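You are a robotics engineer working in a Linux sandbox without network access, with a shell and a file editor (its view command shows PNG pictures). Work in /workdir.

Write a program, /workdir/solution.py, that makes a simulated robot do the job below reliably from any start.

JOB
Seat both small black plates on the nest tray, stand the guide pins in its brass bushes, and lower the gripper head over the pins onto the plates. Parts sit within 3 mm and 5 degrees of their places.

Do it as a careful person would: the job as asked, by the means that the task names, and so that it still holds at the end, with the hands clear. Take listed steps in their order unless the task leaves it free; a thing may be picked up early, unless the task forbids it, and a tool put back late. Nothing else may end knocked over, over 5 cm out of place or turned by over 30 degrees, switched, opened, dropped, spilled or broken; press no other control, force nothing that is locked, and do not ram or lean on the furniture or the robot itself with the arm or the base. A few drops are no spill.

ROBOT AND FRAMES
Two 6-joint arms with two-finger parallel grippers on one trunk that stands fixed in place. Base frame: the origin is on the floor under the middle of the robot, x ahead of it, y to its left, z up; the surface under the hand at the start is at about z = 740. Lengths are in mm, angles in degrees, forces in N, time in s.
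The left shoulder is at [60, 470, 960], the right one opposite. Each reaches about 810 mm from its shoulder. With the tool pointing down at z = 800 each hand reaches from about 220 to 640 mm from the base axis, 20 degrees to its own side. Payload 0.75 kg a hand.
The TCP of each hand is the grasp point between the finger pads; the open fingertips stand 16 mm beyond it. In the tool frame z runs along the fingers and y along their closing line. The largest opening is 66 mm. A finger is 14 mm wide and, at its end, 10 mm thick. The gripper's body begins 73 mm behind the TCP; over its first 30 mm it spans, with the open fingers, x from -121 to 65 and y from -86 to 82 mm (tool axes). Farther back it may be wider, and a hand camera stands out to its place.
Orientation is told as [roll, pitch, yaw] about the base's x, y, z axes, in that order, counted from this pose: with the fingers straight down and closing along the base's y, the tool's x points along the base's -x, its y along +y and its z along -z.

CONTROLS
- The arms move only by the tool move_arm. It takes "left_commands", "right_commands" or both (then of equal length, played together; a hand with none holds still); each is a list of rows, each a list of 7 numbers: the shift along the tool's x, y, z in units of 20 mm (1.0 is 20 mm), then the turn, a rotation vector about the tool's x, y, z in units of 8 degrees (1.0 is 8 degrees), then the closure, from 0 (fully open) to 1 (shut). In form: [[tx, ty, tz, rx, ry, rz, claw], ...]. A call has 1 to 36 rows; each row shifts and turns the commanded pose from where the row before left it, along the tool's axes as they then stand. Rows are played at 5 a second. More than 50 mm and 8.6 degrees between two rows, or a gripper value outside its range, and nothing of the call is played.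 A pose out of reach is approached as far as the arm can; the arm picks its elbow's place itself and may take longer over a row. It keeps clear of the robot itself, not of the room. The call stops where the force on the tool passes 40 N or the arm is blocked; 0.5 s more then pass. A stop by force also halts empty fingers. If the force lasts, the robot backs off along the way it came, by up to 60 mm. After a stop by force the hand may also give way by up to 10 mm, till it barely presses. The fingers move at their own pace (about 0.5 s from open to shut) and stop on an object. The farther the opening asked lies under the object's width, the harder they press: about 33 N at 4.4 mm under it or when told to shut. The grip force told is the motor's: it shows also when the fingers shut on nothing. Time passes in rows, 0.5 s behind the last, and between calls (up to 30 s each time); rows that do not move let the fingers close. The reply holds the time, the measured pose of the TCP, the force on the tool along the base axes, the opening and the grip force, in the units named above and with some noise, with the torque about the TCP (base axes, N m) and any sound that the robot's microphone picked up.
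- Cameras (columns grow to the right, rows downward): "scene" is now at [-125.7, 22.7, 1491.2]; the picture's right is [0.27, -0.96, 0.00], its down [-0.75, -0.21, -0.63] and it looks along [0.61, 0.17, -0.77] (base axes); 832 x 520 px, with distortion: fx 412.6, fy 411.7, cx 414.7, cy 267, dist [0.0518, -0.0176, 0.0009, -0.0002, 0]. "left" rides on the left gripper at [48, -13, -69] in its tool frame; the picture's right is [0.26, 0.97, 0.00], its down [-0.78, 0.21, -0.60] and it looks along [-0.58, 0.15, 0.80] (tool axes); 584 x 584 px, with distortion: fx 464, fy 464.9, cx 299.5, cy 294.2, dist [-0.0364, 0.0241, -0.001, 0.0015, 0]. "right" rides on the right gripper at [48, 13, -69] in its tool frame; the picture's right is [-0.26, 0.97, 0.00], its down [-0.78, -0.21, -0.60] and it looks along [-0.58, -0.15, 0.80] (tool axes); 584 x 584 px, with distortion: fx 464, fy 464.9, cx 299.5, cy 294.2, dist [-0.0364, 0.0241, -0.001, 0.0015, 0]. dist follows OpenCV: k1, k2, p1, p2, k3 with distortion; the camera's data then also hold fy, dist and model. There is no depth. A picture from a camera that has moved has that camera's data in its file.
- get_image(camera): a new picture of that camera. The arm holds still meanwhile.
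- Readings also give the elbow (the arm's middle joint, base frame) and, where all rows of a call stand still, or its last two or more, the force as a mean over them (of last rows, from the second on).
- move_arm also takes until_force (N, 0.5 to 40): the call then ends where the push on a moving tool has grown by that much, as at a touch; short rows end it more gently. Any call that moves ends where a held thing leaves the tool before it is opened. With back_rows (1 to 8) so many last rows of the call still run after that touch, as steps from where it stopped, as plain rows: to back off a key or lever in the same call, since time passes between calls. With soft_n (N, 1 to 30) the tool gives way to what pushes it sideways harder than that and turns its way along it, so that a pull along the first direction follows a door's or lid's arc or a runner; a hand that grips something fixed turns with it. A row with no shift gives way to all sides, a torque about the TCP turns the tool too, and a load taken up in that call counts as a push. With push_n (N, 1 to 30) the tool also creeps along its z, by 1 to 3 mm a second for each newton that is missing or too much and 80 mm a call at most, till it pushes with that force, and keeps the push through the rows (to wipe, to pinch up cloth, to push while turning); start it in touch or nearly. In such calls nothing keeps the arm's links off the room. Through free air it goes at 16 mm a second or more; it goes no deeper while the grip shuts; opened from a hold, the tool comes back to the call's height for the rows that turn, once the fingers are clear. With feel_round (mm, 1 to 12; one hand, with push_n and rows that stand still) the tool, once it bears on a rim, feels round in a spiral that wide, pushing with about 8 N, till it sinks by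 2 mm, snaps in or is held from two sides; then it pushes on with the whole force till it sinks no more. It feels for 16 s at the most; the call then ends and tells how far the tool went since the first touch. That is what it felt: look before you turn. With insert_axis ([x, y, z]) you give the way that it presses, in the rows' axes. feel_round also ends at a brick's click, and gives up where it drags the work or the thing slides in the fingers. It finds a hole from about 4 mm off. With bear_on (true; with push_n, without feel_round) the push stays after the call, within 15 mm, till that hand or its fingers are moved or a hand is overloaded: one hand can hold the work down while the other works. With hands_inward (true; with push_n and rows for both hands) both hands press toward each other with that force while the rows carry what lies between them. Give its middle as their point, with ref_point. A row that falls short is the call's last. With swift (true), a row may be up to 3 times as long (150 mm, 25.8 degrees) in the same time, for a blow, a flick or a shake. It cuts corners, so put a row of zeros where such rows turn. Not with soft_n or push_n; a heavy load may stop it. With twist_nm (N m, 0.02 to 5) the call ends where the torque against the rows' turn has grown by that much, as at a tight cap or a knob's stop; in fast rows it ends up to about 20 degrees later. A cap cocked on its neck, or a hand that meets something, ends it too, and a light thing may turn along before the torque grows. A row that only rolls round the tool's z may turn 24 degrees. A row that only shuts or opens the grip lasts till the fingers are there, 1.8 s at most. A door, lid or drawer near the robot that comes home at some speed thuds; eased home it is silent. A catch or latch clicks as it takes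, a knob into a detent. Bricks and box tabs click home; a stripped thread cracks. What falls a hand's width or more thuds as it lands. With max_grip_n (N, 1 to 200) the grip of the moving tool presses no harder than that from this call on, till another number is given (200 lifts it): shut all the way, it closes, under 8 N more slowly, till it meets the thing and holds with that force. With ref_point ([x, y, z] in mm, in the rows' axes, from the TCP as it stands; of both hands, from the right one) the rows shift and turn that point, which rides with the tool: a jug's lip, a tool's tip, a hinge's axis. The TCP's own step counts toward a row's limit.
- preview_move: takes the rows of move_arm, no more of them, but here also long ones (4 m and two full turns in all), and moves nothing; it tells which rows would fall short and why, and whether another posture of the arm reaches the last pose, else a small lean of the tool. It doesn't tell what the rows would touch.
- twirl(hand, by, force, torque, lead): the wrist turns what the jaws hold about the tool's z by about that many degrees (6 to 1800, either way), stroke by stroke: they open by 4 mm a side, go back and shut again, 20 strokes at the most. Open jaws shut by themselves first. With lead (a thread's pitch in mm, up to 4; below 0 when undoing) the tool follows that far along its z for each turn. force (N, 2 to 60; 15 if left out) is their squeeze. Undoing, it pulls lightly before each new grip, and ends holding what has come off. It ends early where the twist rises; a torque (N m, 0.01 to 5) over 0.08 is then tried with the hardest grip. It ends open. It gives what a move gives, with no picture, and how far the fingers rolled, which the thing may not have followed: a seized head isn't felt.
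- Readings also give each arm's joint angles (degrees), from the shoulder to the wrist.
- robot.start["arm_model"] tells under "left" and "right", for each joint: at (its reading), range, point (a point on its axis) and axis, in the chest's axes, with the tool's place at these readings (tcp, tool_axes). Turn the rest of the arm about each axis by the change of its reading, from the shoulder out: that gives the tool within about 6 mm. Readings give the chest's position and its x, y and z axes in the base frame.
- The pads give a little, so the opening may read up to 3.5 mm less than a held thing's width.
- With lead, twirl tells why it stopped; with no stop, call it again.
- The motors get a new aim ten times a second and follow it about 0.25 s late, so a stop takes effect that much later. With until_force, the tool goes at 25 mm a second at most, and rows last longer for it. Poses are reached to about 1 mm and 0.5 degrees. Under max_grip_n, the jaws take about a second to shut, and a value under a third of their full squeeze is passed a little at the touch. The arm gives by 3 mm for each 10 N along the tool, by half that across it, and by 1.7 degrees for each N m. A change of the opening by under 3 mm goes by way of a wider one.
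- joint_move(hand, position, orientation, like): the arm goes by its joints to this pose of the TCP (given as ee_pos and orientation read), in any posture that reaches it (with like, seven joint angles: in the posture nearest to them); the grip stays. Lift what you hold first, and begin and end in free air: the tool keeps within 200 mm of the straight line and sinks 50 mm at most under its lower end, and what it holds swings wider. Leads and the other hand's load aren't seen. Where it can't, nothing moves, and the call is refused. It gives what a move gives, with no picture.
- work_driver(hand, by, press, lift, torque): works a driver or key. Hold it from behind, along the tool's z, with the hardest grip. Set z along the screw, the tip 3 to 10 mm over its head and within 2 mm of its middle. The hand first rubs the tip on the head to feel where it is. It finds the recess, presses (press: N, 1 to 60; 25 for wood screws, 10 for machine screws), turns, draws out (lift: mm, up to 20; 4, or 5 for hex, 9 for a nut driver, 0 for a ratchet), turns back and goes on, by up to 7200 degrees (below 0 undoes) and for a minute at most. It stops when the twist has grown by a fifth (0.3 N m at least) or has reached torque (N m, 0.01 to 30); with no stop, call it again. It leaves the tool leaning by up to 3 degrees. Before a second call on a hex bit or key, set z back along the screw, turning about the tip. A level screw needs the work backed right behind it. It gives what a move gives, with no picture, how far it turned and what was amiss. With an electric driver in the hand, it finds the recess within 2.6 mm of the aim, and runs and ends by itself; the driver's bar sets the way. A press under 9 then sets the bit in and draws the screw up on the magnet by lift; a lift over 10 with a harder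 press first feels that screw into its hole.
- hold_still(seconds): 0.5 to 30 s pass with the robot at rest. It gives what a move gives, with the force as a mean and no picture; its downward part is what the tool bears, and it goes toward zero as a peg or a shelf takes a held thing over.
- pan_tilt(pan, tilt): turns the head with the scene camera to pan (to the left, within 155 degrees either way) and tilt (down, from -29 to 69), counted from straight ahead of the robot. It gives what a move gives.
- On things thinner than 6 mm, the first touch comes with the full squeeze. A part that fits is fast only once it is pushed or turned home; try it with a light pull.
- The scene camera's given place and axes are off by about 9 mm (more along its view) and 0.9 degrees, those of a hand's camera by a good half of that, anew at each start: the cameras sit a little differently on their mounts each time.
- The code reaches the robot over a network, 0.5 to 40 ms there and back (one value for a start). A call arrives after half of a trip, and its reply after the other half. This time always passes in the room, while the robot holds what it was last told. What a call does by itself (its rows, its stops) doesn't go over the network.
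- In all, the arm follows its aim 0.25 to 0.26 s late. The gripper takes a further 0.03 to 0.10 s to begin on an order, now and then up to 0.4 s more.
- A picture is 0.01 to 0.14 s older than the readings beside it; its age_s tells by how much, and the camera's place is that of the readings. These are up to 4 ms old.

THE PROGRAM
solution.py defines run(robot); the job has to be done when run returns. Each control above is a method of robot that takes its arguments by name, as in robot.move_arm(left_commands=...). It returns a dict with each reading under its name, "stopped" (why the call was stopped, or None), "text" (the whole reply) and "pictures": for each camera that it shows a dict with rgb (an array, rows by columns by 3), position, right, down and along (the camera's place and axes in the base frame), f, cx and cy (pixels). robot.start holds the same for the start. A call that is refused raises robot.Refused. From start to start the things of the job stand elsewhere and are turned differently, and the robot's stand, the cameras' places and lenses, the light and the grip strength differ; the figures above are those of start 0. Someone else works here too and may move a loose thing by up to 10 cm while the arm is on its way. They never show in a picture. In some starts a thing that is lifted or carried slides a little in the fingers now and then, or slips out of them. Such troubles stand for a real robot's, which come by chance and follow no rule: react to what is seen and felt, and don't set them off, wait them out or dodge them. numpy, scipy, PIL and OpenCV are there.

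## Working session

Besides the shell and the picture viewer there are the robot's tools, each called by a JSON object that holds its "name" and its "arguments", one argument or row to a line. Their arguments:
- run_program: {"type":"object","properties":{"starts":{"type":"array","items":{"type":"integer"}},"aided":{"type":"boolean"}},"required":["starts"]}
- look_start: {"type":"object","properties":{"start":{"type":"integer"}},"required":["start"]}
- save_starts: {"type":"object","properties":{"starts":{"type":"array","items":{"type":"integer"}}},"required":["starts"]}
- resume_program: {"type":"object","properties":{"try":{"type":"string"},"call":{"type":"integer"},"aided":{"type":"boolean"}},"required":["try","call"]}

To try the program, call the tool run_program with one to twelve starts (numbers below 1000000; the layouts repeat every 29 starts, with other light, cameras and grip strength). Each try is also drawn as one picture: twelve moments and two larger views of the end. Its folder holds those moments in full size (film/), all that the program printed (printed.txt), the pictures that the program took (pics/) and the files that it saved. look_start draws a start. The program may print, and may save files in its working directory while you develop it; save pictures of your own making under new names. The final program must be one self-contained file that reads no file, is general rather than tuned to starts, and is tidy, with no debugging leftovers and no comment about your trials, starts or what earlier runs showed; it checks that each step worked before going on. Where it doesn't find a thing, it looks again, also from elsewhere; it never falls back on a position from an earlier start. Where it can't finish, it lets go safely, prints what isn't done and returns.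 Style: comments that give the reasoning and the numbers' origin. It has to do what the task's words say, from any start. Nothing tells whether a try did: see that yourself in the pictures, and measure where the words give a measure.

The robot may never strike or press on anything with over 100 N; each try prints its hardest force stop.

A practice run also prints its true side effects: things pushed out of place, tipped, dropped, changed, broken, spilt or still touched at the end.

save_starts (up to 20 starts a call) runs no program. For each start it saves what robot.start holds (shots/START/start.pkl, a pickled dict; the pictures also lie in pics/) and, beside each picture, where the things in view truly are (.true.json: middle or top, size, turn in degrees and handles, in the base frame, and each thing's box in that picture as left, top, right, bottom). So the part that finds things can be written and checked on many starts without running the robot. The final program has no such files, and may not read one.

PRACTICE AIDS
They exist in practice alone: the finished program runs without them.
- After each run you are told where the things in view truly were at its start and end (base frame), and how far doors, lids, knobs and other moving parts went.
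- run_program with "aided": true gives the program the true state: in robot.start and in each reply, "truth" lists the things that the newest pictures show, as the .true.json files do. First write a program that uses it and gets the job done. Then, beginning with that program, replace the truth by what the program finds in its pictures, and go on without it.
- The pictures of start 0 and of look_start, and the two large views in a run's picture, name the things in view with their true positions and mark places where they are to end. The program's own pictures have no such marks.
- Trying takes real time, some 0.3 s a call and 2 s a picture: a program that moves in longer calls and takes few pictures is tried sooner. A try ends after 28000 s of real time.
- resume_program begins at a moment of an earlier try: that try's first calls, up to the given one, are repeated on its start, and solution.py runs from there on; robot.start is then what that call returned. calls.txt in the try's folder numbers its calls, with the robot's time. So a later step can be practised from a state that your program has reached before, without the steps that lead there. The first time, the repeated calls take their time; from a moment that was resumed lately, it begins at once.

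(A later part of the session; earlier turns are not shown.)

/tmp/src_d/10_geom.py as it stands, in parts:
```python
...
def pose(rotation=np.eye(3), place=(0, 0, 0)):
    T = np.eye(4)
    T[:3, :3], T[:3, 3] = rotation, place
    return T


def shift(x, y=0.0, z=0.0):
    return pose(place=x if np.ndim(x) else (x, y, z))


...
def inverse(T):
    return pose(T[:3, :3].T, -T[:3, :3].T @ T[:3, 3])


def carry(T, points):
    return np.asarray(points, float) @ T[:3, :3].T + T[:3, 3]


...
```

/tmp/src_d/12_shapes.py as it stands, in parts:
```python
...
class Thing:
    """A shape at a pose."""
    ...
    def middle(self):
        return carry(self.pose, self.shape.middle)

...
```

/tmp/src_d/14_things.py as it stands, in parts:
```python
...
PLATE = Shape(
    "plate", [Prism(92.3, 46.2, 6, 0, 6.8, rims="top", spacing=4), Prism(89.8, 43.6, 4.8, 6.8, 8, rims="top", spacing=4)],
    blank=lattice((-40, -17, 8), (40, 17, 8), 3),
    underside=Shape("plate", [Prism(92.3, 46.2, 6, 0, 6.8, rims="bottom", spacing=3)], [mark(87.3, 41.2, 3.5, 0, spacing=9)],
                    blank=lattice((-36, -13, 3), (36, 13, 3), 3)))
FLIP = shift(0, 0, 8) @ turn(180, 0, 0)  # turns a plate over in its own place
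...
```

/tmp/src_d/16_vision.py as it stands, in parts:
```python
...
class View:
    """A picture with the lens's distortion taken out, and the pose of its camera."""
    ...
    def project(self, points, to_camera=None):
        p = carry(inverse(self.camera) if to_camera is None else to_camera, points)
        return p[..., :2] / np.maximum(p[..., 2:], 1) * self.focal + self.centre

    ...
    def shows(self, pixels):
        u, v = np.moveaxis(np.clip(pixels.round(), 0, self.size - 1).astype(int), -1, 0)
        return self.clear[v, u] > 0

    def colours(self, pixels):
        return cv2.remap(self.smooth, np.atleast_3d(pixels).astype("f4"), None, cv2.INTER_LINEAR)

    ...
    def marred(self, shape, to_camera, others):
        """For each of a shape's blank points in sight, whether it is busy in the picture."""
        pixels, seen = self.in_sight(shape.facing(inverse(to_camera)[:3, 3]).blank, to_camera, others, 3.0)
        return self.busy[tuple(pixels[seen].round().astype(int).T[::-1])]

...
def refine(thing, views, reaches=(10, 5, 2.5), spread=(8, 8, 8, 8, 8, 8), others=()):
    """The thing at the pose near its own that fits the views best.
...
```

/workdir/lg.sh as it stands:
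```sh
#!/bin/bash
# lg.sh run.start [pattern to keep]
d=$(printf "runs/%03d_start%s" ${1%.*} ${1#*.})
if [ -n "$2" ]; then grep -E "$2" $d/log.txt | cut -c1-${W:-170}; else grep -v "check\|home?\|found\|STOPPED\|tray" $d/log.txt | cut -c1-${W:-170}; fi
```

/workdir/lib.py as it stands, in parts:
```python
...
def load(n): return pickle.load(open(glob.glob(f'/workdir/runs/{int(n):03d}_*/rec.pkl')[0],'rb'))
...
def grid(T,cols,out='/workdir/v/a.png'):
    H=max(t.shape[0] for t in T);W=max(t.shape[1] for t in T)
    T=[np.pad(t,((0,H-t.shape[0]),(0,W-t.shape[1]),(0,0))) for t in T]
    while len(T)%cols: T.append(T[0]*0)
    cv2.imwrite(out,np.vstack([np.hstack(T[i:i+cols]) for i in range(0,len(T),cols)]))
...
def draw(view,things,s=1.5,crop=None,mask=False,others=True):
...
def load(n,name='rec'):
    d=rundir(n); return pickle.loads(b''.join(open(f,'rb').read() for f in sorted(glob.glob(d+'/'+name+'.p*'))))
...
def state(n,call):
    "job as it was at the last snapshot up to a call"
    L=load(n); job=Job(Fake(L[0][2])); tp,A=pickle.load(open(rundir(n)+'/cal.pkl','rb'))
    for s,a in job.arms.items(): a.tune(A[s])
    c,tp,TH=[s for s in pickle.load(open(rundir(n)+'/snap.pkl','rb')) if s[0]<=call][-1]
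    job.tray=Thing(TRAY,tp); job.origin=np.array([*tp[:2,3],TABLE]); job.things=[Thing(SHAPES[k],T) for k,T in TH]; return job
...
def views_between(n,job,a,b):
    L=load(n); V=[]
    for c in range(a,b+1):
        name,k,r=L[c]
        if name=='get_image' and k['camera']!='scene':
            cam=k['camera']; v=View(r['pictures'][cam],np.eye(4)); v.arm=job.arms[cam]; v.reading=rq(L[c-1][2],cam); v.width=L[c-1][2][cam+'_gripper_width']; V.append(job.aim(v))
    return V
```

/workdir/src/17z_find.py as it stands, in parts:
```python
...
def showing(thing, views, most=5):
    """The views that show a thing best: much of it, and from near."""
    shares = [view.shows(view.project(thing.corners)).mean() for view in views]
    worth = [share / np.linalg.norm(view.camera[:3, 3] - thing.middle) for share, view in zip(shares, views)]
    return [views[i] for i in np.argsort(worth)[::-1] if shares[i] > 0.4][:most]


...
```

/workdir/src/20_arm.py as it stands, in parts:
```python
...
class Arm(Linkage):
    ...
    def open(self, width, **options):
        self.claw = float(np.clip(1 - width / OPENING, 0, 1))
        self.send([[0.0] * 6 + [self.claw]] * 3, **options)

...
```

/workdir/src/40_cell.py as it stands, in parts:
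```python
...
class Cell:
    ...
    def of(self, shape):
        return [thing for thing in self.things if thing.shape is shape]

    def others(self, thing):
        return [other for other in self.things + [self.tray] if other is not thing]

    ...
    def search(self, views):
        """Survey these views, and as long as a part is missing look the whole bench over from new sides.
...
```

```bash
cd /workdir && W=190 ./lg.sh 45.52 "^\[(19[0-9]|2[0-3][0-9]|240)\]" | grep -v "check " | head -40; cat > /tmp/a.py <<'EOF'
from lib import *
EV=load('45.52','ev'); I=[]
for tag,c,rgb,f,ce,clear,cam,TH in EV:
    if 200<c<265 and tag in('held','after'):
        v=View.__new__(View); print(tag,c)
        I.append(cv2.resize(rgb[...,::-1],None,fx=.8,fy=.8))
grid(I,3)
EOF
python - < /tmp/a.py; sed -n 1,200p src/16_vision.py
```

```text
[190] held 0.53 0.53 33 w 10.70 [ 0.1  0.2 -0.5 -0.4  1.5  0. ] [321.8  73.8 858.7] ([314.0, 70.0, 814.0], -111.0, 1)
[190] PUT True 0.00 28.70 [-1.2 84.  60.5]
[196] held 0.49 0.49 32 w 10.70 [-0.2 -0.1 -0.4 -0.1  0.2  0. ] [316.6 327.5 867.1] ([315.0, 324.0, 823.0], -43.0, 2)
[196] tray 0.66 77 [-0.5 -0.3  0.   0.1  0.1 -0. ]
[198] gauge 44.48 [ 2.  -3.3 44.5 -0.9 -0.8  0.8] [1.5 1.1 4.4]
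[201] near [ 0.4 -0.2 25.8 -0.   0.1 -0.2] [-2.1  1.1 -1.2]
[201] down [ 0.4 -0.2 25.8 -0.   0.1 -0.2] [-2.1  1.1 -1.2]
[202] FELT [13.1 -2.6 18.7 -0.1 -0.2  0.1] [-3.5  3.6 10. ]
[204] near [-0.6 -0.1 25.9  0.2  0.1  0.2] [ 3.2 -1.7 -2.5]
[204] down [-0.6 -0.1 25.9  0.2  0.1  0.2] [ 3.2 -1.7 -2.5]
[205] FELT [ 6.7 -4.5 19.  -0.4 -0.6 -0. ] [-1.2  2.6  6.6]
[213] near [ 0.3  0.8 25.2  0.2 -0.3  0.3] [ 2.4 -1.7 -0.3]
[213] down [ 0.3  0.8 25.2  0.2 -0.3  0.3] [ 2.4 -1.7 -0.3]
[214] STOPPED row 3 (left hand): it sank and bears again, or is held from two 
[214] FELT [ 9.5 -8.8 -1.5  0.1 -0.6 -0. ] [ 0.4  1.2 -0.3]
[217] held 0.62 0.62 63 w 10.70 [ 0.2 -0.1 -0.1 -0.   1.4 -0. ] [325.6 317.6 822.3] ([322.0, 310.0, 824.0], -42.0, 5)
[219] held 0.66 0.66 63 w 10.70 [ 0.1 -0.  -0.1  0.2  0.6 -0. ] [325.4 317.  822.4] ([323.0, 310.0, 824.0], -42.0, 5)
[219] PUT True 0.00 28.70 [-1.2 84.  60.5]
[224] held 0.65 0.65 63 w 10.70 [ 0.3 -0.1 -0.4 -0.  -0.   0. ] [319.1 325.3 869.6] ([314.0, 321.0, 871.0], -102.0, 2)
[224] tray 0.73 76 [-0.2  0.  -0.2  0.  -0.   0.1]
[226] gauge -0.61 [-1.4 -6.  -0.6 -1.1 -0.6 -2.2] [-2.4  1.6  8.5]
[236] near [ 0.7  0.  26.7 -0.2 -0.1 -0.2] [-0.7  1.2 -2.2]
[236] down [ 0.7  0.  26.7 -0.2 -0.1 -0.2] [-0.7  1.2 -2.2]
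[237] STOPPED row 3 (left hand): it sank and bears again, or is held from two 
[237] FELT [10.7  0.9  8.3  1.8 -0.9 -0.2] [ 1.3 -0.5  1.6]
[239] near [ 0.1  0.  26.7 -0.  -0.  -0. ] [-1.4  1.2 -1.7]
[239] down [ 0.1  0.  26.7 -0.  -0.  -0. ] [-1.4  1.2 -1.7]
[240] STOPPED row 3 (left hand): it sank and bears again, or is held from two 
[240] FELT [-7.2 -4.2 -0.9 -0.2  2.2 -0. ] [ 0.5 -0.4  2. ]
held 217
held 219
held 224
held 252
after 263


# ---------------------------------------------------------------- pictures

class View:
    """A picture with the lens's distortion taken out, and the pose of its camera."""

    def __init__(self, shot, camera):
        self.focal, self.centre = np.array([shot["f"], shot["fy"]]), np.array([shot["cx"], shot["cy"]])
        K = np.array([[shot["f"], 0, shot["cx"]], [0, shot["fy"], shot["cy"]], [0, 0, 1]])
        self.size = np.array(shot["rgb"].shape[1::-1])
        maps = cv2.initUndistortRectifyMap(K, np.array(shot["dist"], float), None, K, self.size, cv2.CV_32FC1)
        self.rgb = cv2.remap(shot["rgb"], *maps, cv2.INTER_CUBIC, borderMode=cv2.BORDER_REPLICATE)
        self.smooth = cv2.GaussianBlur(self.rgb.astype("f4"), (0, 0), 0.7)
        self.camera = camera
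        self.uncover()

    def at(self, camera):
        view = copy.copy(self)
        view.camera = camera
        return view

    def busy(self):
        """Where there is print, an edge or colour. What a plate mirrors is blurred and grey, and stays under half of this."""
        sharp = np.abs(cv2.Laplacian(cv2.GaussianBlur(self.smooth.mean(2), (0, 0), 0.7), cv2.CV_32F)) > 2
        return sharp | (np.ptp(self.smooth, axis=2) > 0.25 * self.smooth.max(2) + 8)

    def uncover(self):
        self.clear = np.zeros(self.size[::-1], "u1")  # where the picture isn't covered by a hand
        self.clear[4:-4, 4:-4] = 1

    def cover(self, corners, margin=7):
        """Blank out a convex body, given by its corners in the camera's frame."""
        near = 4.0
        front, back = corners[corners[:, 2] >= near], corners[corners[:, 2] < near]
        cuts = [a + (b - a) * (a[2] - near) / (a[2] - b[2]) for a in front for b in back]
        if len(front):
            hull = cv2.convexHull(self.project(np.array([*front, *cuts]), np.eye(4)).round().astype("i4"))
            cv2.fillConvexPoly(self.clear, hull, 0)
            cv2.polylines(self.clear, [hull], True, 0, 2 * margin)

    def project(self, points, to_camera=None):
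        p = carry(inverse(self.camera) if to_camera is None else to_camera, points)
        return p[..., :2] / np.maximum(p[..., 2:], 1) * self.focal + self.centre

    def rays(self, pixels):
        flat = (np.asarray(pixels, float) - self.centre) / self.focal
        return np.concatenate([flat, np.ones_like(flat[..., :1])], -1) @ self.camera[:3, :3].T

    def shows(self, pixels):
        u, v = np.moveaxis(np.clip(pixels.round(), 0, self.size - 1).astype(int), -1, 0)
        return self.clear[v, u] > 0

    def colours(self, pixels):
        return cv2.remap(self.smooth, np.atleast_3d(pixels).astype("f4"), None, cv2.INTER_LINEAR)

    def seek(self, pixels, normals, is_line, reach):
        """The clearest edges (or dark lines) along each pixel's normal: how far off, and how clear (0 to 1)."""
        steps = np.arange(-reach - 2.5, reach + 2.6, 0.5)
        track = pixels[:, None] + normals[:, None] * steps[:, None]
        along = (normals[:, ::-1] * (-1, 1))[:, None]
        profile = sum(self.colours(track + k * along) for k in (-1, 0, 1)) / 3
        grey = profile.mean(2)
        contrast = np.linalg.norm(profile[:, 5:-3] - profile[:, 3:-5], axis=2)
        groove = np.minimum(grey[:, 8:], grey[:, :-8]) / 2 + (grey[:, 8:] + grey[:, :-8]) / 4 - grey[:, 4:-4]
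        strength = np.where(is_line[:, None], groove, contrast)
        before, at, after = strength[:, :-2], strength[:, 1:-1], strength[:, 2:]
        peaks = np.where((at >= before) & (at > after) & (at > FAINTEST_EDGE), at, 0)
        offsets = steps[5:-5] + (before - after) / np.minimum(before - 2 * at + after, -1e-6) / 4
        best = np.arange(len(pixels))[:, None], np.argsort(-peaks)[:, :4]
        return np.clip(offsets[best], -reach, reach), peaks[best] / (peaks[best] + 2 * FAINTEST_EDGE)

    def in_sight(self, points, to_camera, others, margin=0.0):
        """The pixels of a shape's points, and which of them no hand or other thing hides."""
        pixels = self.project(points, to_camera)
        seen = self.shows(pixels)
        for other in others if seen.any() else ():
            seen &= ~other.hides(self.camera[:3, 3], carry(self.camera @ to_camera, points), margin)
        return pixels, seen

    def marred(self, shape, to_camera, others):
        """For each of a shape's blank points in sight, whether it is busy in the picture."""
        pixels, seen = self.in_sight(shape.facing(inverse(to_camera)[:3, 3]).blank, to_camera, others, 3.0)
        return self.busy[tuple(pixels[seen].round().astype(int).T[::-1])]

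    def match(self, shape, to_camera, reach, others=()):
        """A shape's edge points in sight, their pixels and normals, and the edges seen near each."""
        eye = inverse(to_camera)[:3, 3]
        points, tangents, is_line = shape.facing(eye).edges(eye)
        pixels, seen = self.in_sight(points, to_camera, others)
        points, pixels = points[seen], pixels[seen]
        normals = unit(self.project(points + 0.1 * tangents[seen], to_camera) - pixels)[:, ::-1] * (1, -1)
        edges = self.seek(pixels, normals, is_line[seen], reach) if seen.any() else np.zeros((2, 0, 4))
        return points, pixels, normals, *edges


FAINTEST_EDGE = 4.0  # grey levels over a pixel; the cameras' grain stays under this once smoothed


def fit(shape, views, placed, spread, reaches, others=()):
    """Pull a shape's edges onto those in the views. Returns the best numbers x and their covariance.

    placed(x) gives the shape's pose in each camera, and x is expected to be zero within spread.
    Edges are sought within each of the reaches (pixels) in turn. A bevel or a shadow puts a
    second edge beside the right one, so each round climbs from many starts and keeps the best.
    """
    x, prior = np.zeros(len(spread)), np.diag(1 / np.array(spread, float) ** 2)
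    starts = np.random.default_rng(0).normal(size=(24, len(x))) * np.linspace(0, 1.5, 24)[:, None] ** 0.5
    for reach in reaches:
        poses, parts = [placed(x + 1e-3 * e) for e in np.eye(len(x))], []
        for i, (view, T) in enumerate(zip(views, placed(x))):
            points, pixels, normals, offsets, clear = view.match(shape, T, reach, others)
            moved = np.array([view.project(points, p[i]) for p in poses]) - pixels
            parts.append([a[clear[:, 0] > 0] for a in ((moved * normals).sum(2).T / 1e-3, offsets, clear)])
        J, offsets, clear = (np.vstack(part).astype("f4") for part in zip(*parts))
        width, worth = max(reach / 5, 0.6), 0.2  # neighbouring points err alike: five are worth one
        scatter = np.linalg.inv(J.T @ J * len(x) / (len(J) + 1) / (0.4 * reach) ** 2 + prior)
        steps = starts @ np.linalg.cholesky(scatter).T
        climb = np.linalg.inv(0.7 * worth * J.T @ J / width ** 2 + prior)
        for _ in range(12):
            misses = (offsets.T[:, None] - steps.astype("f4") @ J.T) / np.float32(width)
            likely = clear.T[:, None] * np.exp(-0.5 * np.minimum(misses ** 2, 40))
            total = likely.sum(0) + np.float32(0.15)  # a point may also have no edge of its own
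            merit = worth * np.log(total).sum(1) - 0.5 * (x + steps) ** 2 @ prior.diagonal()
            steps = steps + (worth / width * ((likely * misses).sum(0) / total) @ J - (x + steps) @ prior) @ climb
        x = x + steps[merit.argmax()]
    weight = 1 - 0.15 / total[merit.argmax()]
    return x, np.linalg.inv(J.T @ (J * weight[:, None]) + prior)


def agreement(thing, views, others=()):
    """The share of a thing's edge points in sight that lie on an edge in the views, and their number.

    Blank points that are busy count against it: a nest or a case has much the outline of a plate,
    but a fifth of its face or more is busy.
    """
    hits, marred = [], []
    for view in views:
        to_camera = inverse(view.camera) @ thing.pose
        offsets, clear = view.match(thing.shape, to_camera, 2.0, others)[3:]
        hits += list(((np.abs(offsets) < 1) & (clear > 0)).any(1))
        marred += list(view.marred(thing.shape, to_camera, others))
    return sum(hits) / (len(hits) + 5) - 1.5 * sum(marred) / (len(marred) + 100), len(hits)


def refine(thing, views, reaches=(10, 5, 2.5), spread=(8, 8, 8, 8, 8, 8), others=()):
    """The thing at the pose near its own that fits the views best.

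    Of several views each may be aimed a little off, as the joint readings are rounded.
    """
    pivot, slack = shift(thing.middle), [0.15, 0.15] * len(views) if len(views) > 1 else []

    def moved(x):
        return pivot @ nudge(x) @ inverse(pivot) @ thing.pose

    def cameras(x):
        return [view.camera @ turn(*x[6 + 2 * i:8 + 2 * i], 0) if slack else view.camera for i, view in enumerate(views)]

    x, _ = fit(thing.shape, views, lambda x: [inverse(camera) @ moved(x) for camera in cameras(x)],
               [*spread, *slack], reaches, others)
    found = Thing(thing.shape, moved(x))
    found.score, found.support = agreement(found, [view.at(camera) for view, camera in zip(views, cameras(x))], others)
    return found


class EdgeMap:
    """A grid over the bench: how well the views agree on a level edge, by direction, height and place.

    An edge in a picture may lie at any height along its line of sight, but only at its true
    height does it fall into the same cell from all sides.
    """
    CELL = np.array([3.0, 3.0, 4.0])
    DIRECTIONS = 16

    def __init__(self, views, low, high):
        self.low = np.array(low, float)
        self.count = np.ceil((high - self.low) / self.CELL).astype(int) + 1
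        nx, ny, nz = self.count
        centres = self.low + self.CELL * np.moveaxis(np.mgrid[:nx:2, :ny:2, :nz], 0, -1)
        total, seen = np.zeros((self.DIRECTIONS, nx, ny, nz), "f4"), np.full((nx, ny, nz), 0.8, "f4")
        for view in views:
            total += self.edges(view)
            seen += view.shows(view.project(centres)).repeat(2, 0).repeat(2, 1)[:nx, :ny]
        # Print and clutter have edges in all directions; taking off the mean keeps them from fitting anything.
        total = (total - total.mean(0)) / seen
        self.grid = np.ascontiguousarray(np.moveaxis(100 * total, 3, 1)).astype("i2")

    def edges(self, view):
        dx, dy = (cv2.Sobel(view.smooth, cv2.CV_32F, *order) for order in ((1, 0), (0, 1)))
        thin = cv2.Canny(dx.astype("i2"), dy.astype("i2"), 4 * FAINTEST_EDGE, 8 * FAINTEST_EDGE, L2gradient=True)
        v, u = np.nonzero(thin * view.clear)
        colour = (dx[v, u] ** 2 + dy[v, u] ** 2).argmax(1)
        pixels, tangents = np.c_[u, v], unit(np.c_[-dy[v, u, colour], dx[v, u, colour]])
        rays = view.rays(pixels)
        direction = self.direction(np.cross(np.cross(rays, view.rays(pixels + tangents)), UP))
        eye, heights = view.camera[:3, 3], self.low[2] + self.CELL[2] * np.arange(self.count[2])
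        length = (heights[:, None] - eye[2]) / np.minimum(rays[:, 2], -1e-3)
        cells = np.round((eye + length[..., None] * rays - self.low) / self.CELL).astype(int)
        inside = ((cells >= 0) & (cells < self.count)).all(2) & (length > 0)
```

View /workdir/v/a.png

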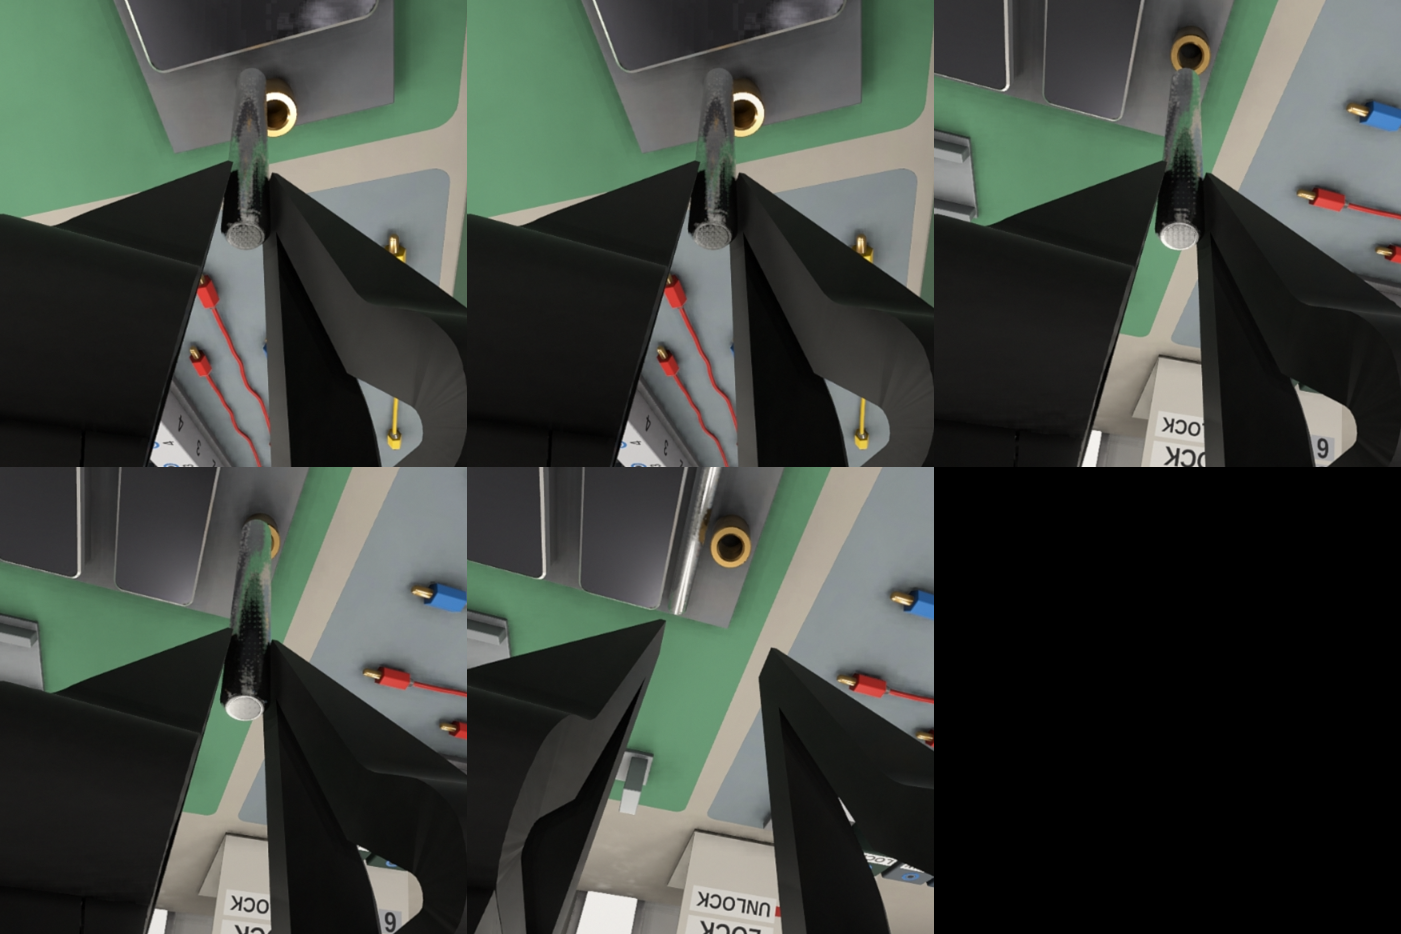

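```bash
cd /workdir && cat > /tmp/a.py <<'EOF'
import glob,re,numpy as np
A=[];C=[];H=[];F=[]
for f in sorted(glob.glob('runs/0[234]*/log.txt')):
    if int(f[5:8])<26: continue
    L=open(f).read().split('\n'); shape=None; seenhead=False
    for i,l in enumerate(L):
        m=re.search(r'PLAN (\w+)',l)
        if m: shape=m.group(1)
        m=re.search(r'gauge (\S+)',l)
        if m and float(m.group(1))>4:
            n=0;out=''
            for k in L[i+1:]:
                if 'FELT' in k: n+=1
                if ' after ' in k or 'MISHAP' in k: out=k[:40]; break
            print(f[5:-8],m.group(1),'feels',n,out)
        m=re.search(r'\] after (\S+) (\d+) .* (True|False) \(\[.*, (\S+)\], .*, (\d+)\)',l)
        if m and shape=='pin' and abs(float(m.group(4))-801)<2: A.append(float(m.group(1)))
        m=re.search(r'home\? pin (\S+) (\d+) \[(.*)\]',l)
        if m and float(m.group(3).split()[2])>797: H.append(float(m.group(1)))
    for l in L[-14:]:
        m=re.search(r'check pin (\S+) (\S+) (\d+)',l)
        if m and 'block' not in l: F.append((float(m.group(1)),float(m.group(2))))
p=[0,2,10,50,90,98,100]
print('after',len(A),np.percentile(A,p)); print('home',len(H),np.percentile(H,p)); print('final',len(F),np.percentile(F,p,axis=0).T)
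EOF
python /tmp/a.py
```

```text
035_start24 21.90 feels 0 [203] after 0.76 82 [ 0.4  0.1 -0. ] til
035_start28 17.20 feels 0 [299] after 0.25 82 [ 1.9  0.2 -0.2] til
040_start35 8.35 feels 3 [200] after 0.72 78 [ 0.2  1.7 -0. ] til
041_start28 24.94 feels 1 [168] after 0.86 80 [ 0.5  0.5 -0.6] til
043_start13 59.97 feels 2 [341] after 0.72 82 [ 0.1 -0.1 -0.7] til
045_start48 31.18 feels 1 [197] after 0.81 79 [ 1.1  0.3 -0.8] til
045_start52 44.48 feels 7 [263] after 0.20 82 [-0.5 -1.8 -0.7] til
after 97 [0.17   0.63   0.7    0.78   0.83   0.8608 0.89  ]
home 397 [0.1    0.11   0.13   0.18   0.25   0.2716 0.32  ]
final 109 [[0.     0.4716 0.57   0.7    0.78   0.8084 0.84  ]
 [0.     0.5732 0.63   0.73   0.79   0.82   0.86  ]]
```

```bash
cd /workdir && cat > t100.py <<'EOF'
from lib import *
n='45.53'; job=state(n,140); V=views_between(n,job,1,73); H=views_between(n,job,136,138)
t=[t for t in job.of(PLATE) if t.middle[0]>500][0]; O=job.others(t)
up=Thing(PLATE,shift(0,0,4)@t.pose@FLIP); I=[]
for views in (showing(t,V),H):
    for name,g in (('down',t),('up',up)):
        f=refine(g,views,(8,4,2),(3,3,3,3,3,3),O)
        m=np.concatenate([v.marred(PLATE,inverse(v.camera)@f.pose,O) for v in views])
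        print(name,'%.2f'%f.score,f.support,f.middle,'marred',m.sum(),len(m))
        if name=='up':
            for v in views[:2]:
                uv=v.project(f.middle[None])[0].astype(int); half=110 if views is not H else 165; a=np.clip(uv-half,0,584-2*half); s=220/half
                for T in ([],[f]): I.append(cv2.resize(draw(v,T,s)[int(a[1]*s):int(a[1]*s)+440,int(a[0]*s):int(a[0]*s)+440],(440,440)))
grid(I[::2]+I[1::2],3)
EOF
python t100.py
```

```text
down 0.76 680 [525.33  10.15 755.09] marred 0 612
up 0.83 740 [524.92   9.95 757.71] marred 1 1820
down 0.61 122 [524.65   9.63 754.36] marred 0 128
up 0.78 134 [524.49   8.88 758.11] marred 0 363
```

View /workdir/v/a.png

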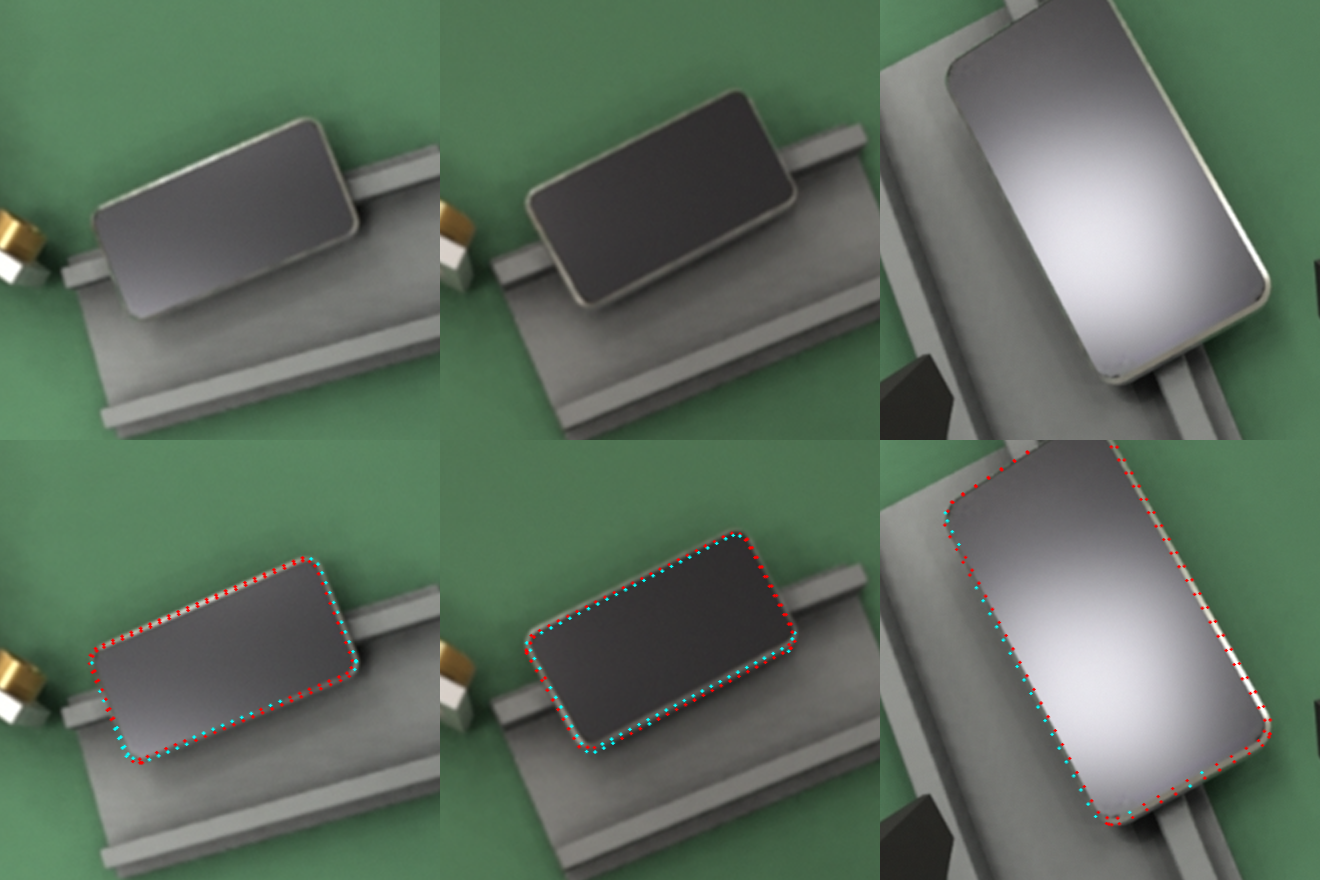

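```bash
cd /workdir && grep -lE "hover plate.*, 1[5-8][0-9]\)" runs/*/log.txt | tr '\n' ' '; cat > t101.py <<'EOF'
from lib import *
import re,multiprocessing as mp
def evview(e):
    tag,c,rgb,f,ce,clear,cam,TH=e
    v=View.__new__(View); v.rgb,v.focal,v.centre,v.clear,v.camera=rgb,f,ce,clear,cam; v.size=np.array(rgb.shape[1::-1]); v.smooth=cv2.GaussianBlur(rgb.astype('f4'),(0,0),.7); return v
def one(d):
    n='%d.%s'%(int(d[5:8]),d.split('start')[1]); log=open(d+'/log.txt').read(); out=[]
    try: EV=load(n,'ev')
    except Exception: return out
    for e in EV:
        if e[0]=='hover' and e[7][0][0]=='plate':
            m=re.search(r'\[%d\] hover plate (\S+) .*\(\[(.*)\], \S+, (\d+)\)'%e[1],log)
            if not m or float(m.group(1))<0.55: continue
            T=e[7][0][1]; 
            if np.linalg.norm(np.array(eval(m.group(2)))-carry(T,PLATE.middle))>20: continue
            out.append((n,int(m.group(3))>90,e))
    return out
if __name__=='__main__':
    D=[d for d in sorted(glob.glob('runs/0[234]*_start*')) if int(d[5:8])>=26 and os.path.exists(d+'/log.txt')]
    R=sum(map(one,D),[]); print(len(R),sum(r[1] for r in R)); pickle.dump(R,open('/tmp/hov.pkl','wb'))
EOF
time python t101.py
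```

```text
runs/027_start23/log.txt runs/032_start0/log.txt runs/033_start0/log.txt runs/033_start1/log.txt runs/033_start2/log.txt runs/035_start23/log.txt 246 9
real	0m27.250s
user	0m10.766s
sys	0m7.301s
```

```bash
cd /workdir && cat > t102.py <<'EOF'
from t101 import *
R=pickle.load(open('/tmp/hov.pkl','rb')); out=[]; I=[]
for n,down,e in R:
    v=evview(e); T=e[7][0][1]
    if T[2,2]<0: T=T@FLIP
    u,d=[refine(Thing(PLATE,P),[v],(16,8,4,2),(3,3,1.5,1.5,1.5,3)) for P in (T,T@FLIP)]
    px=v.project(carry(u.pose,PLATE.blank)); ok=v.shows(px); g=v.colours(px[ok][None])[0].mean(1)
    out.append((down,u.score,d.score,u.support,np.median(g),g.std()))
    if down:
        print(n,e[1],np.round(out[-1][1:],2)); uv=v.project(u.middle[None])[0].astype(int); a=np.clip(uv-160,0,584-320); I.append(v.rgb[a[1]:a[1]+320,a[0]:a[0]+320,::-1])
o=np.array(out); U=o[o[:,0]==0]; p=[0,1,5,25,50,75,95,100]
print('up-down',np.percentile(U[:,1]-U[:,2],p)); print('up',np.percentile(U[:,1],p)); print('down',np.percentile(U[:,2],p)); print('grey',np.percentile(U[:,4],p))
grid(I[:8],4)
EOF
time python t102.py
```

```text
33.0 180 [  0.7    0.85 110.   116.73  50.78]
33.0 185 [  0.75   0.75 106.    93.2   55.81]
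33.1 135 [  0.57   0.93 122.   131.76  44.24]
33.1 141 [  0.8    0.84 110.    90.37  19.32]
33.1 147 [  0.64   0.9  126.   113.57  37.95]
33.1 153 [  0.77   0.84 113.    86.76  18.74]
33.1 159 [  0.49   0.88 123.    79.2   40.75]
33.2 125 [  0.7    0.87 133.    49.96   8.47]
33.2 133 [  0.67   0.84 144.    53.28  25.06]
up-down [0.02 0.1  0.15 0.22 0.25 0.28 0.29 0.35]
up [0.68 0.76 0.81 0.87 0.91 0.93 0.96 0.96]
down [0.5  0.56 0.6  0.64 0.66 0.68 0.73 0.75]
grey [ 26.68  30.05  34.78  43.96  53.83  67.35 113.66 193.09]
real	1m28.507s
user	1m25.059s
sys	0m0.673s
```

View /workdir/v/a.png

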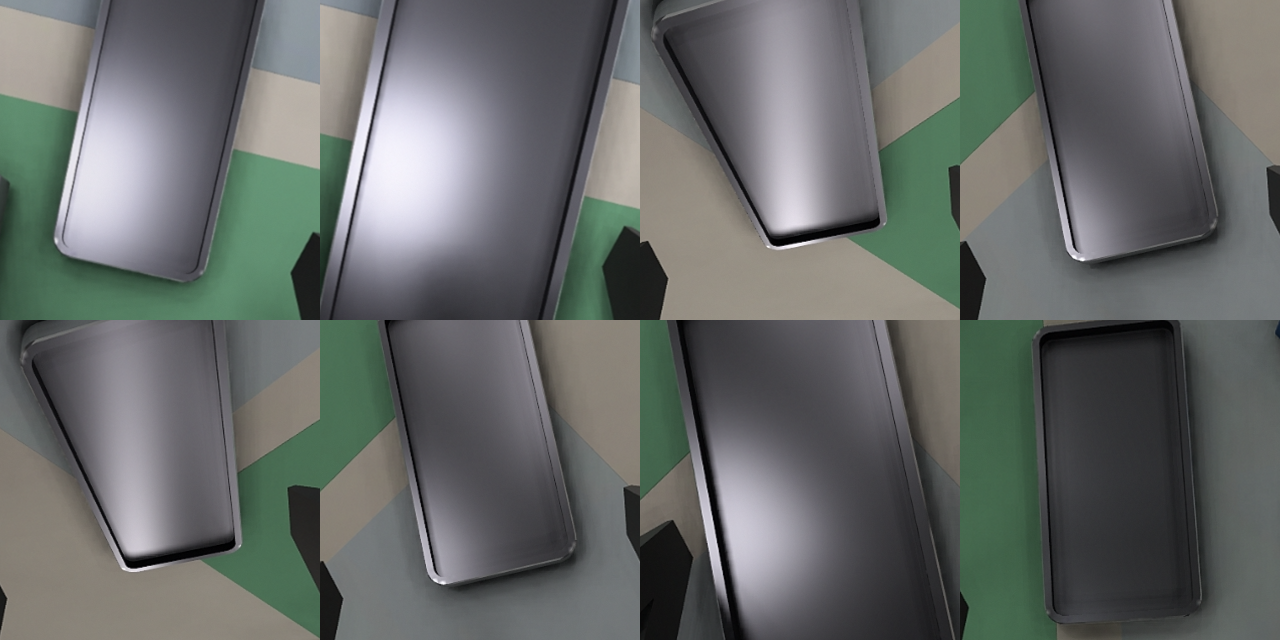

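```bash
cd /workdir && cat > /tmp/a.py <<'EOF'
import glob,re,numpy as np,collections
S=collections.defaultdict(list)
for f in sorted(glob.glob('runs/0[234]*/log.txt')):
    if int(f[5:8])<26: continue
    shape=None
    for l in open(f):
        m=re.search(r'(?:PLAN|CLEAR) (\w+)',l)
        if m: shape=m.group(1)
        m=re.search(r'hover (\w+) (\S+) (\d+)',l)
        if m: S['hover '+m.group(1)].append((float(m.group(2)),f[5:-8],l.split(']')[0][1:]))
        m=re.search(r'\] after (\S+) (\d+)',l)
        if m: S['after '+shape].append((float(m.group(1)),f[5:-8],l.split(']')[0][1:]))
        m=re.search(r'found (pin|plate|head) (\d\S+)',l)
        if m: S['found '+m.group(1)].append((float(m.group(2)),f[5:-8],l.split(']')[0][1:]))
for k,v in S.items():
    v.sort(); print(k,len(v),' '.join('%.2f'%x[0] for x in v[:34] if x[0]<0.8))
EOF
python /tmp/a.py;  W=190 ./lg.sh 45.37 "MISHAP|STOPPED|hover|shut|HAUL|found head|found plate|PLAN" | grep -v "sank and\|pin" | head -30
```

```text
[72]   found head 0.89 [685.1 214.3 784.6] [  -0.1    0.1 -102. ] ([686.0, 208.0, 785.0], -102.0, 0)
[72]   found plate 0.91 [497.6 218.9 742.1] [  -0.3    0.  -132.8] ([499.0, 214.0, 744.0], 137.0, 0)
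[72]   found plate 0.91 [500.1 -31.1 753.1] [  17.1   -5.8 -114.8] ([500.0, -35.0, 755.0], -27.0, 15)
[72] PLAN plate 1 8.95 ('left', 46, 27, 62)
[78] hover plate 0.82 136 moved [ 1.1  0.5 -0.5] ([500.0, -35.0, 755.0], -27.0, 15)
[86] hover plate 0.91 135 moved [-0.5 -0.6  0.1] ([500.0, -35.0, 755.0], -27.0, 15)
[87] shut 45.40 [ 0.5 -0.3  0.4] [ 0.8 -0.6  3.5]
[106] PLAN plate 0 1.78 ('left', 46, 0, 62)
[112] hover plate 0.96 115 moved [ 0.4 -0.1 -0.5] ([499.0, 214.0, 744.0], 137.0, 0)
[117] hover plate 0.93 124 moved [ 0.  -0.6  0.2] ([499.0, 214.0, 744.0], 137.0, 0)
[118] STOPPED row 1 (left hand): the force on the tool passed its limit at 40 
[118] shut 50.10 [ 0.4 -0.1 -0.5] [-1.6  1.   1. ]
[120] MISHAP the fingers didn't get hold of the plate
[133] PLAN plate 0 2.70 ('left', 46, 24, 62)
[139] hover plate 0.96 123 moved [ 0.3 -0.  -0. ] ([499.0, 214.0, 744.0], 137.0, 0)
[144] hover plate 0.96 134 moved [-0.4 -0.4 -0.4] ([499.0, 214.0, 744.0], 137.0, 0)
[145] shut 45.40 [ 0.2  0.2 -0.6] [-1.7  1.7  3.8]
[163] STOPPED row 4 (left hand): the force on the tool changed by as much as w
[177] shut 11.30 [ 0.7  0.4 -0.5] [-0.7  1.3  4.3]
[206] shut 11.40 [ 0.6  0.3 -2.2] [-1.1  2.2  2.6]
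[225] PLAN head 0 6.95 ('left', 44, 30, 60)
[230] hover head 0.10 173 moved [-5.9  0.2 -0.6] ([694.0, 130.0, 785.0], -102.0, 0)
[230] MISHAP the head is no longer where it was
[242]   found head 0.86 [693.1 135.1 784.4] [  -0.1   -0.2 -101.8] ([694.0, 130.0, 785.0], -102.0, 0)
[242] PLAN head 0 10.88 ('left', 44, 45, 60)
[248] hover head 0.86 248 moved [ 0.2  0.8 -0.5] ([694.0, 130.0, 785.0], -102.0, 0)
[256] hover head 0.77 81 moved [ 0.7 -0.4 -1.4] ([694.0, 130.0, 785.0], -102.0, 0)
[257] shut 43.70 [-1.4  0.3 -0.5] [ 1.5 -1.3  3.4]
[259] HAUL 0.00 [-0.3 -0.1  0.1] 70.00 [-141.7  202.6    0. ] 1.020Traceback (most recent call last):
  File "/tmp/a.py", line 12, in <module>
    if m: S['after '+shape].append((float(m.group(1)),f[5:-8],l.split(']')[0][1:]))
            ~~~~~~~~^~~~~~
TypeError: can only concatenate str (not "NoneType") to str
```

```bash
cd /workdir && sed -i "s/    shape=None/    shape='x'/" /tmp/a.py && python /tmp/a.py
```

```text
found head 94 0.76 0.77 0.79
found plate 227 0.59 0.68 0.75 0.75 0.76 0.76 0.76 0.76 0.76 0.76 0.76 0.77 0.77 0.77 0.77 0.77 0.78 0.78 0.78 0.78 0.78 0.79 0.79 0.79 0.79 0.79 0.79
found pin 160 0.59 0.59 0.60 0.61 0.63 0.63 0.63 0.63 0.63 0.64 0.64 0.65 0.65 0.65 0.65 0.65 0.66 0.66 0.66 0.67 0.67 0.67 0.67 0.67 0.67 0.67 0.68 0.68 0.68 0.68 0.68 0.69 0.69 0.69
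hover plate 534 -1.03 -1.00 -0.35 -0.31 -0.16 -0.11 -0.08 -0.00 0.04 0.05 0.05 0.11 0.19 0.20 0.22 0.28 0.40 0.44 0.50 0.51 0.52 0.52 0.53 0.53 0.53 0.53 0.53 0.54 0.54 0.55 0.55 0.55 0.55 0.56
after plate 145 -0.49 -0.25 -0.15 -0.05 0.60
hover pin 266 0.22 0.35 0.44 0.45 0.50 0.51 0.51 0.52 0.53 0.54 0.55 0.55 0.55 0.57 0.57 0.57 0.58 0.58 0.59 0.60 0.61 0.61 0.61 0.61 0.61 0.62 0.62 0.63 0.63 0.63 0.63 0.63 0.64 0.64
after pin 100 0.09 0.17 0.20 0.25 0.63 0.63 0.63 0.65 0.69 0.69 0.70 0.70 0.70 0.70 0.71 0.71 0.72 0.72 0.72 0.72 0.72 0.72 0.73 0.73 0.73 0.74 0.74 0.74 0.75 0.75 0.75 0.75 0.75 0.75
hover head 168 0.10 0.11 0.21 0.63 0.63 0.63 0.63 0.64 0.65 0.65 0.66 0.66 0.67 0.67 0.67 0.67 0.67 0.68 0.68 0.68 0.69 0.70 0.70 0.70 0.70 0.70 0.71 0.71 0.72 0.72 0.72 0.73 0.73 0.73
after head 65 0.71 0.71 0.75 0.75 0.75 0.76 0.76 0.76 0.76 0.77 0.77 0.78 0.78 0.78 0.78 0.79 0.79 0.79 0.79 0.79 0.79
after x 4 -0.23 -0.22 0.11 0.23
```

```bash
cd /workdir && cat >> /tmp/a.py <<'EOF'
print()
for k,lo,hi in (('hover plate',.3,.74),('hover head',.3,.665),('hover pin',.2,.53)):
    D=collections.defaultdict(list)
    for x in S[k]:
        if lo<x[0]<hi: D[x[1].replace('_start','.')].append('%.2f'%x[0])
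    print(k,'; '.join(n+': '+' '.join(v[:5])+('..' if len(v)>5 else '') for n,v in D.items()))
EOF
python /tmp/a.py | tail -3
```

```text
hover plate 032.0: 0.40 0.44; 027.23: 0.50 0.51 0.52 0.52 0.53..; 033.0: 0.63 0.63; 045.53: 0.66 0.67; 032.3: 0.68; 035.23: 0.69 0.73; 030.13: 0.73
hover head 027.22: 0.63; 041.57: 0.63; 043.13: 0.63; 044.16: 0.63; 042.57: 0.64 0.65; 042.9: 0.65; 026.13: 0.66; 027.19: 0.66
hover pin 035.28: 0.22 0.45; 034.28: 0.35 0.50 0.51; 030.9: 0.44 0.52; 027.22: 0.51
```

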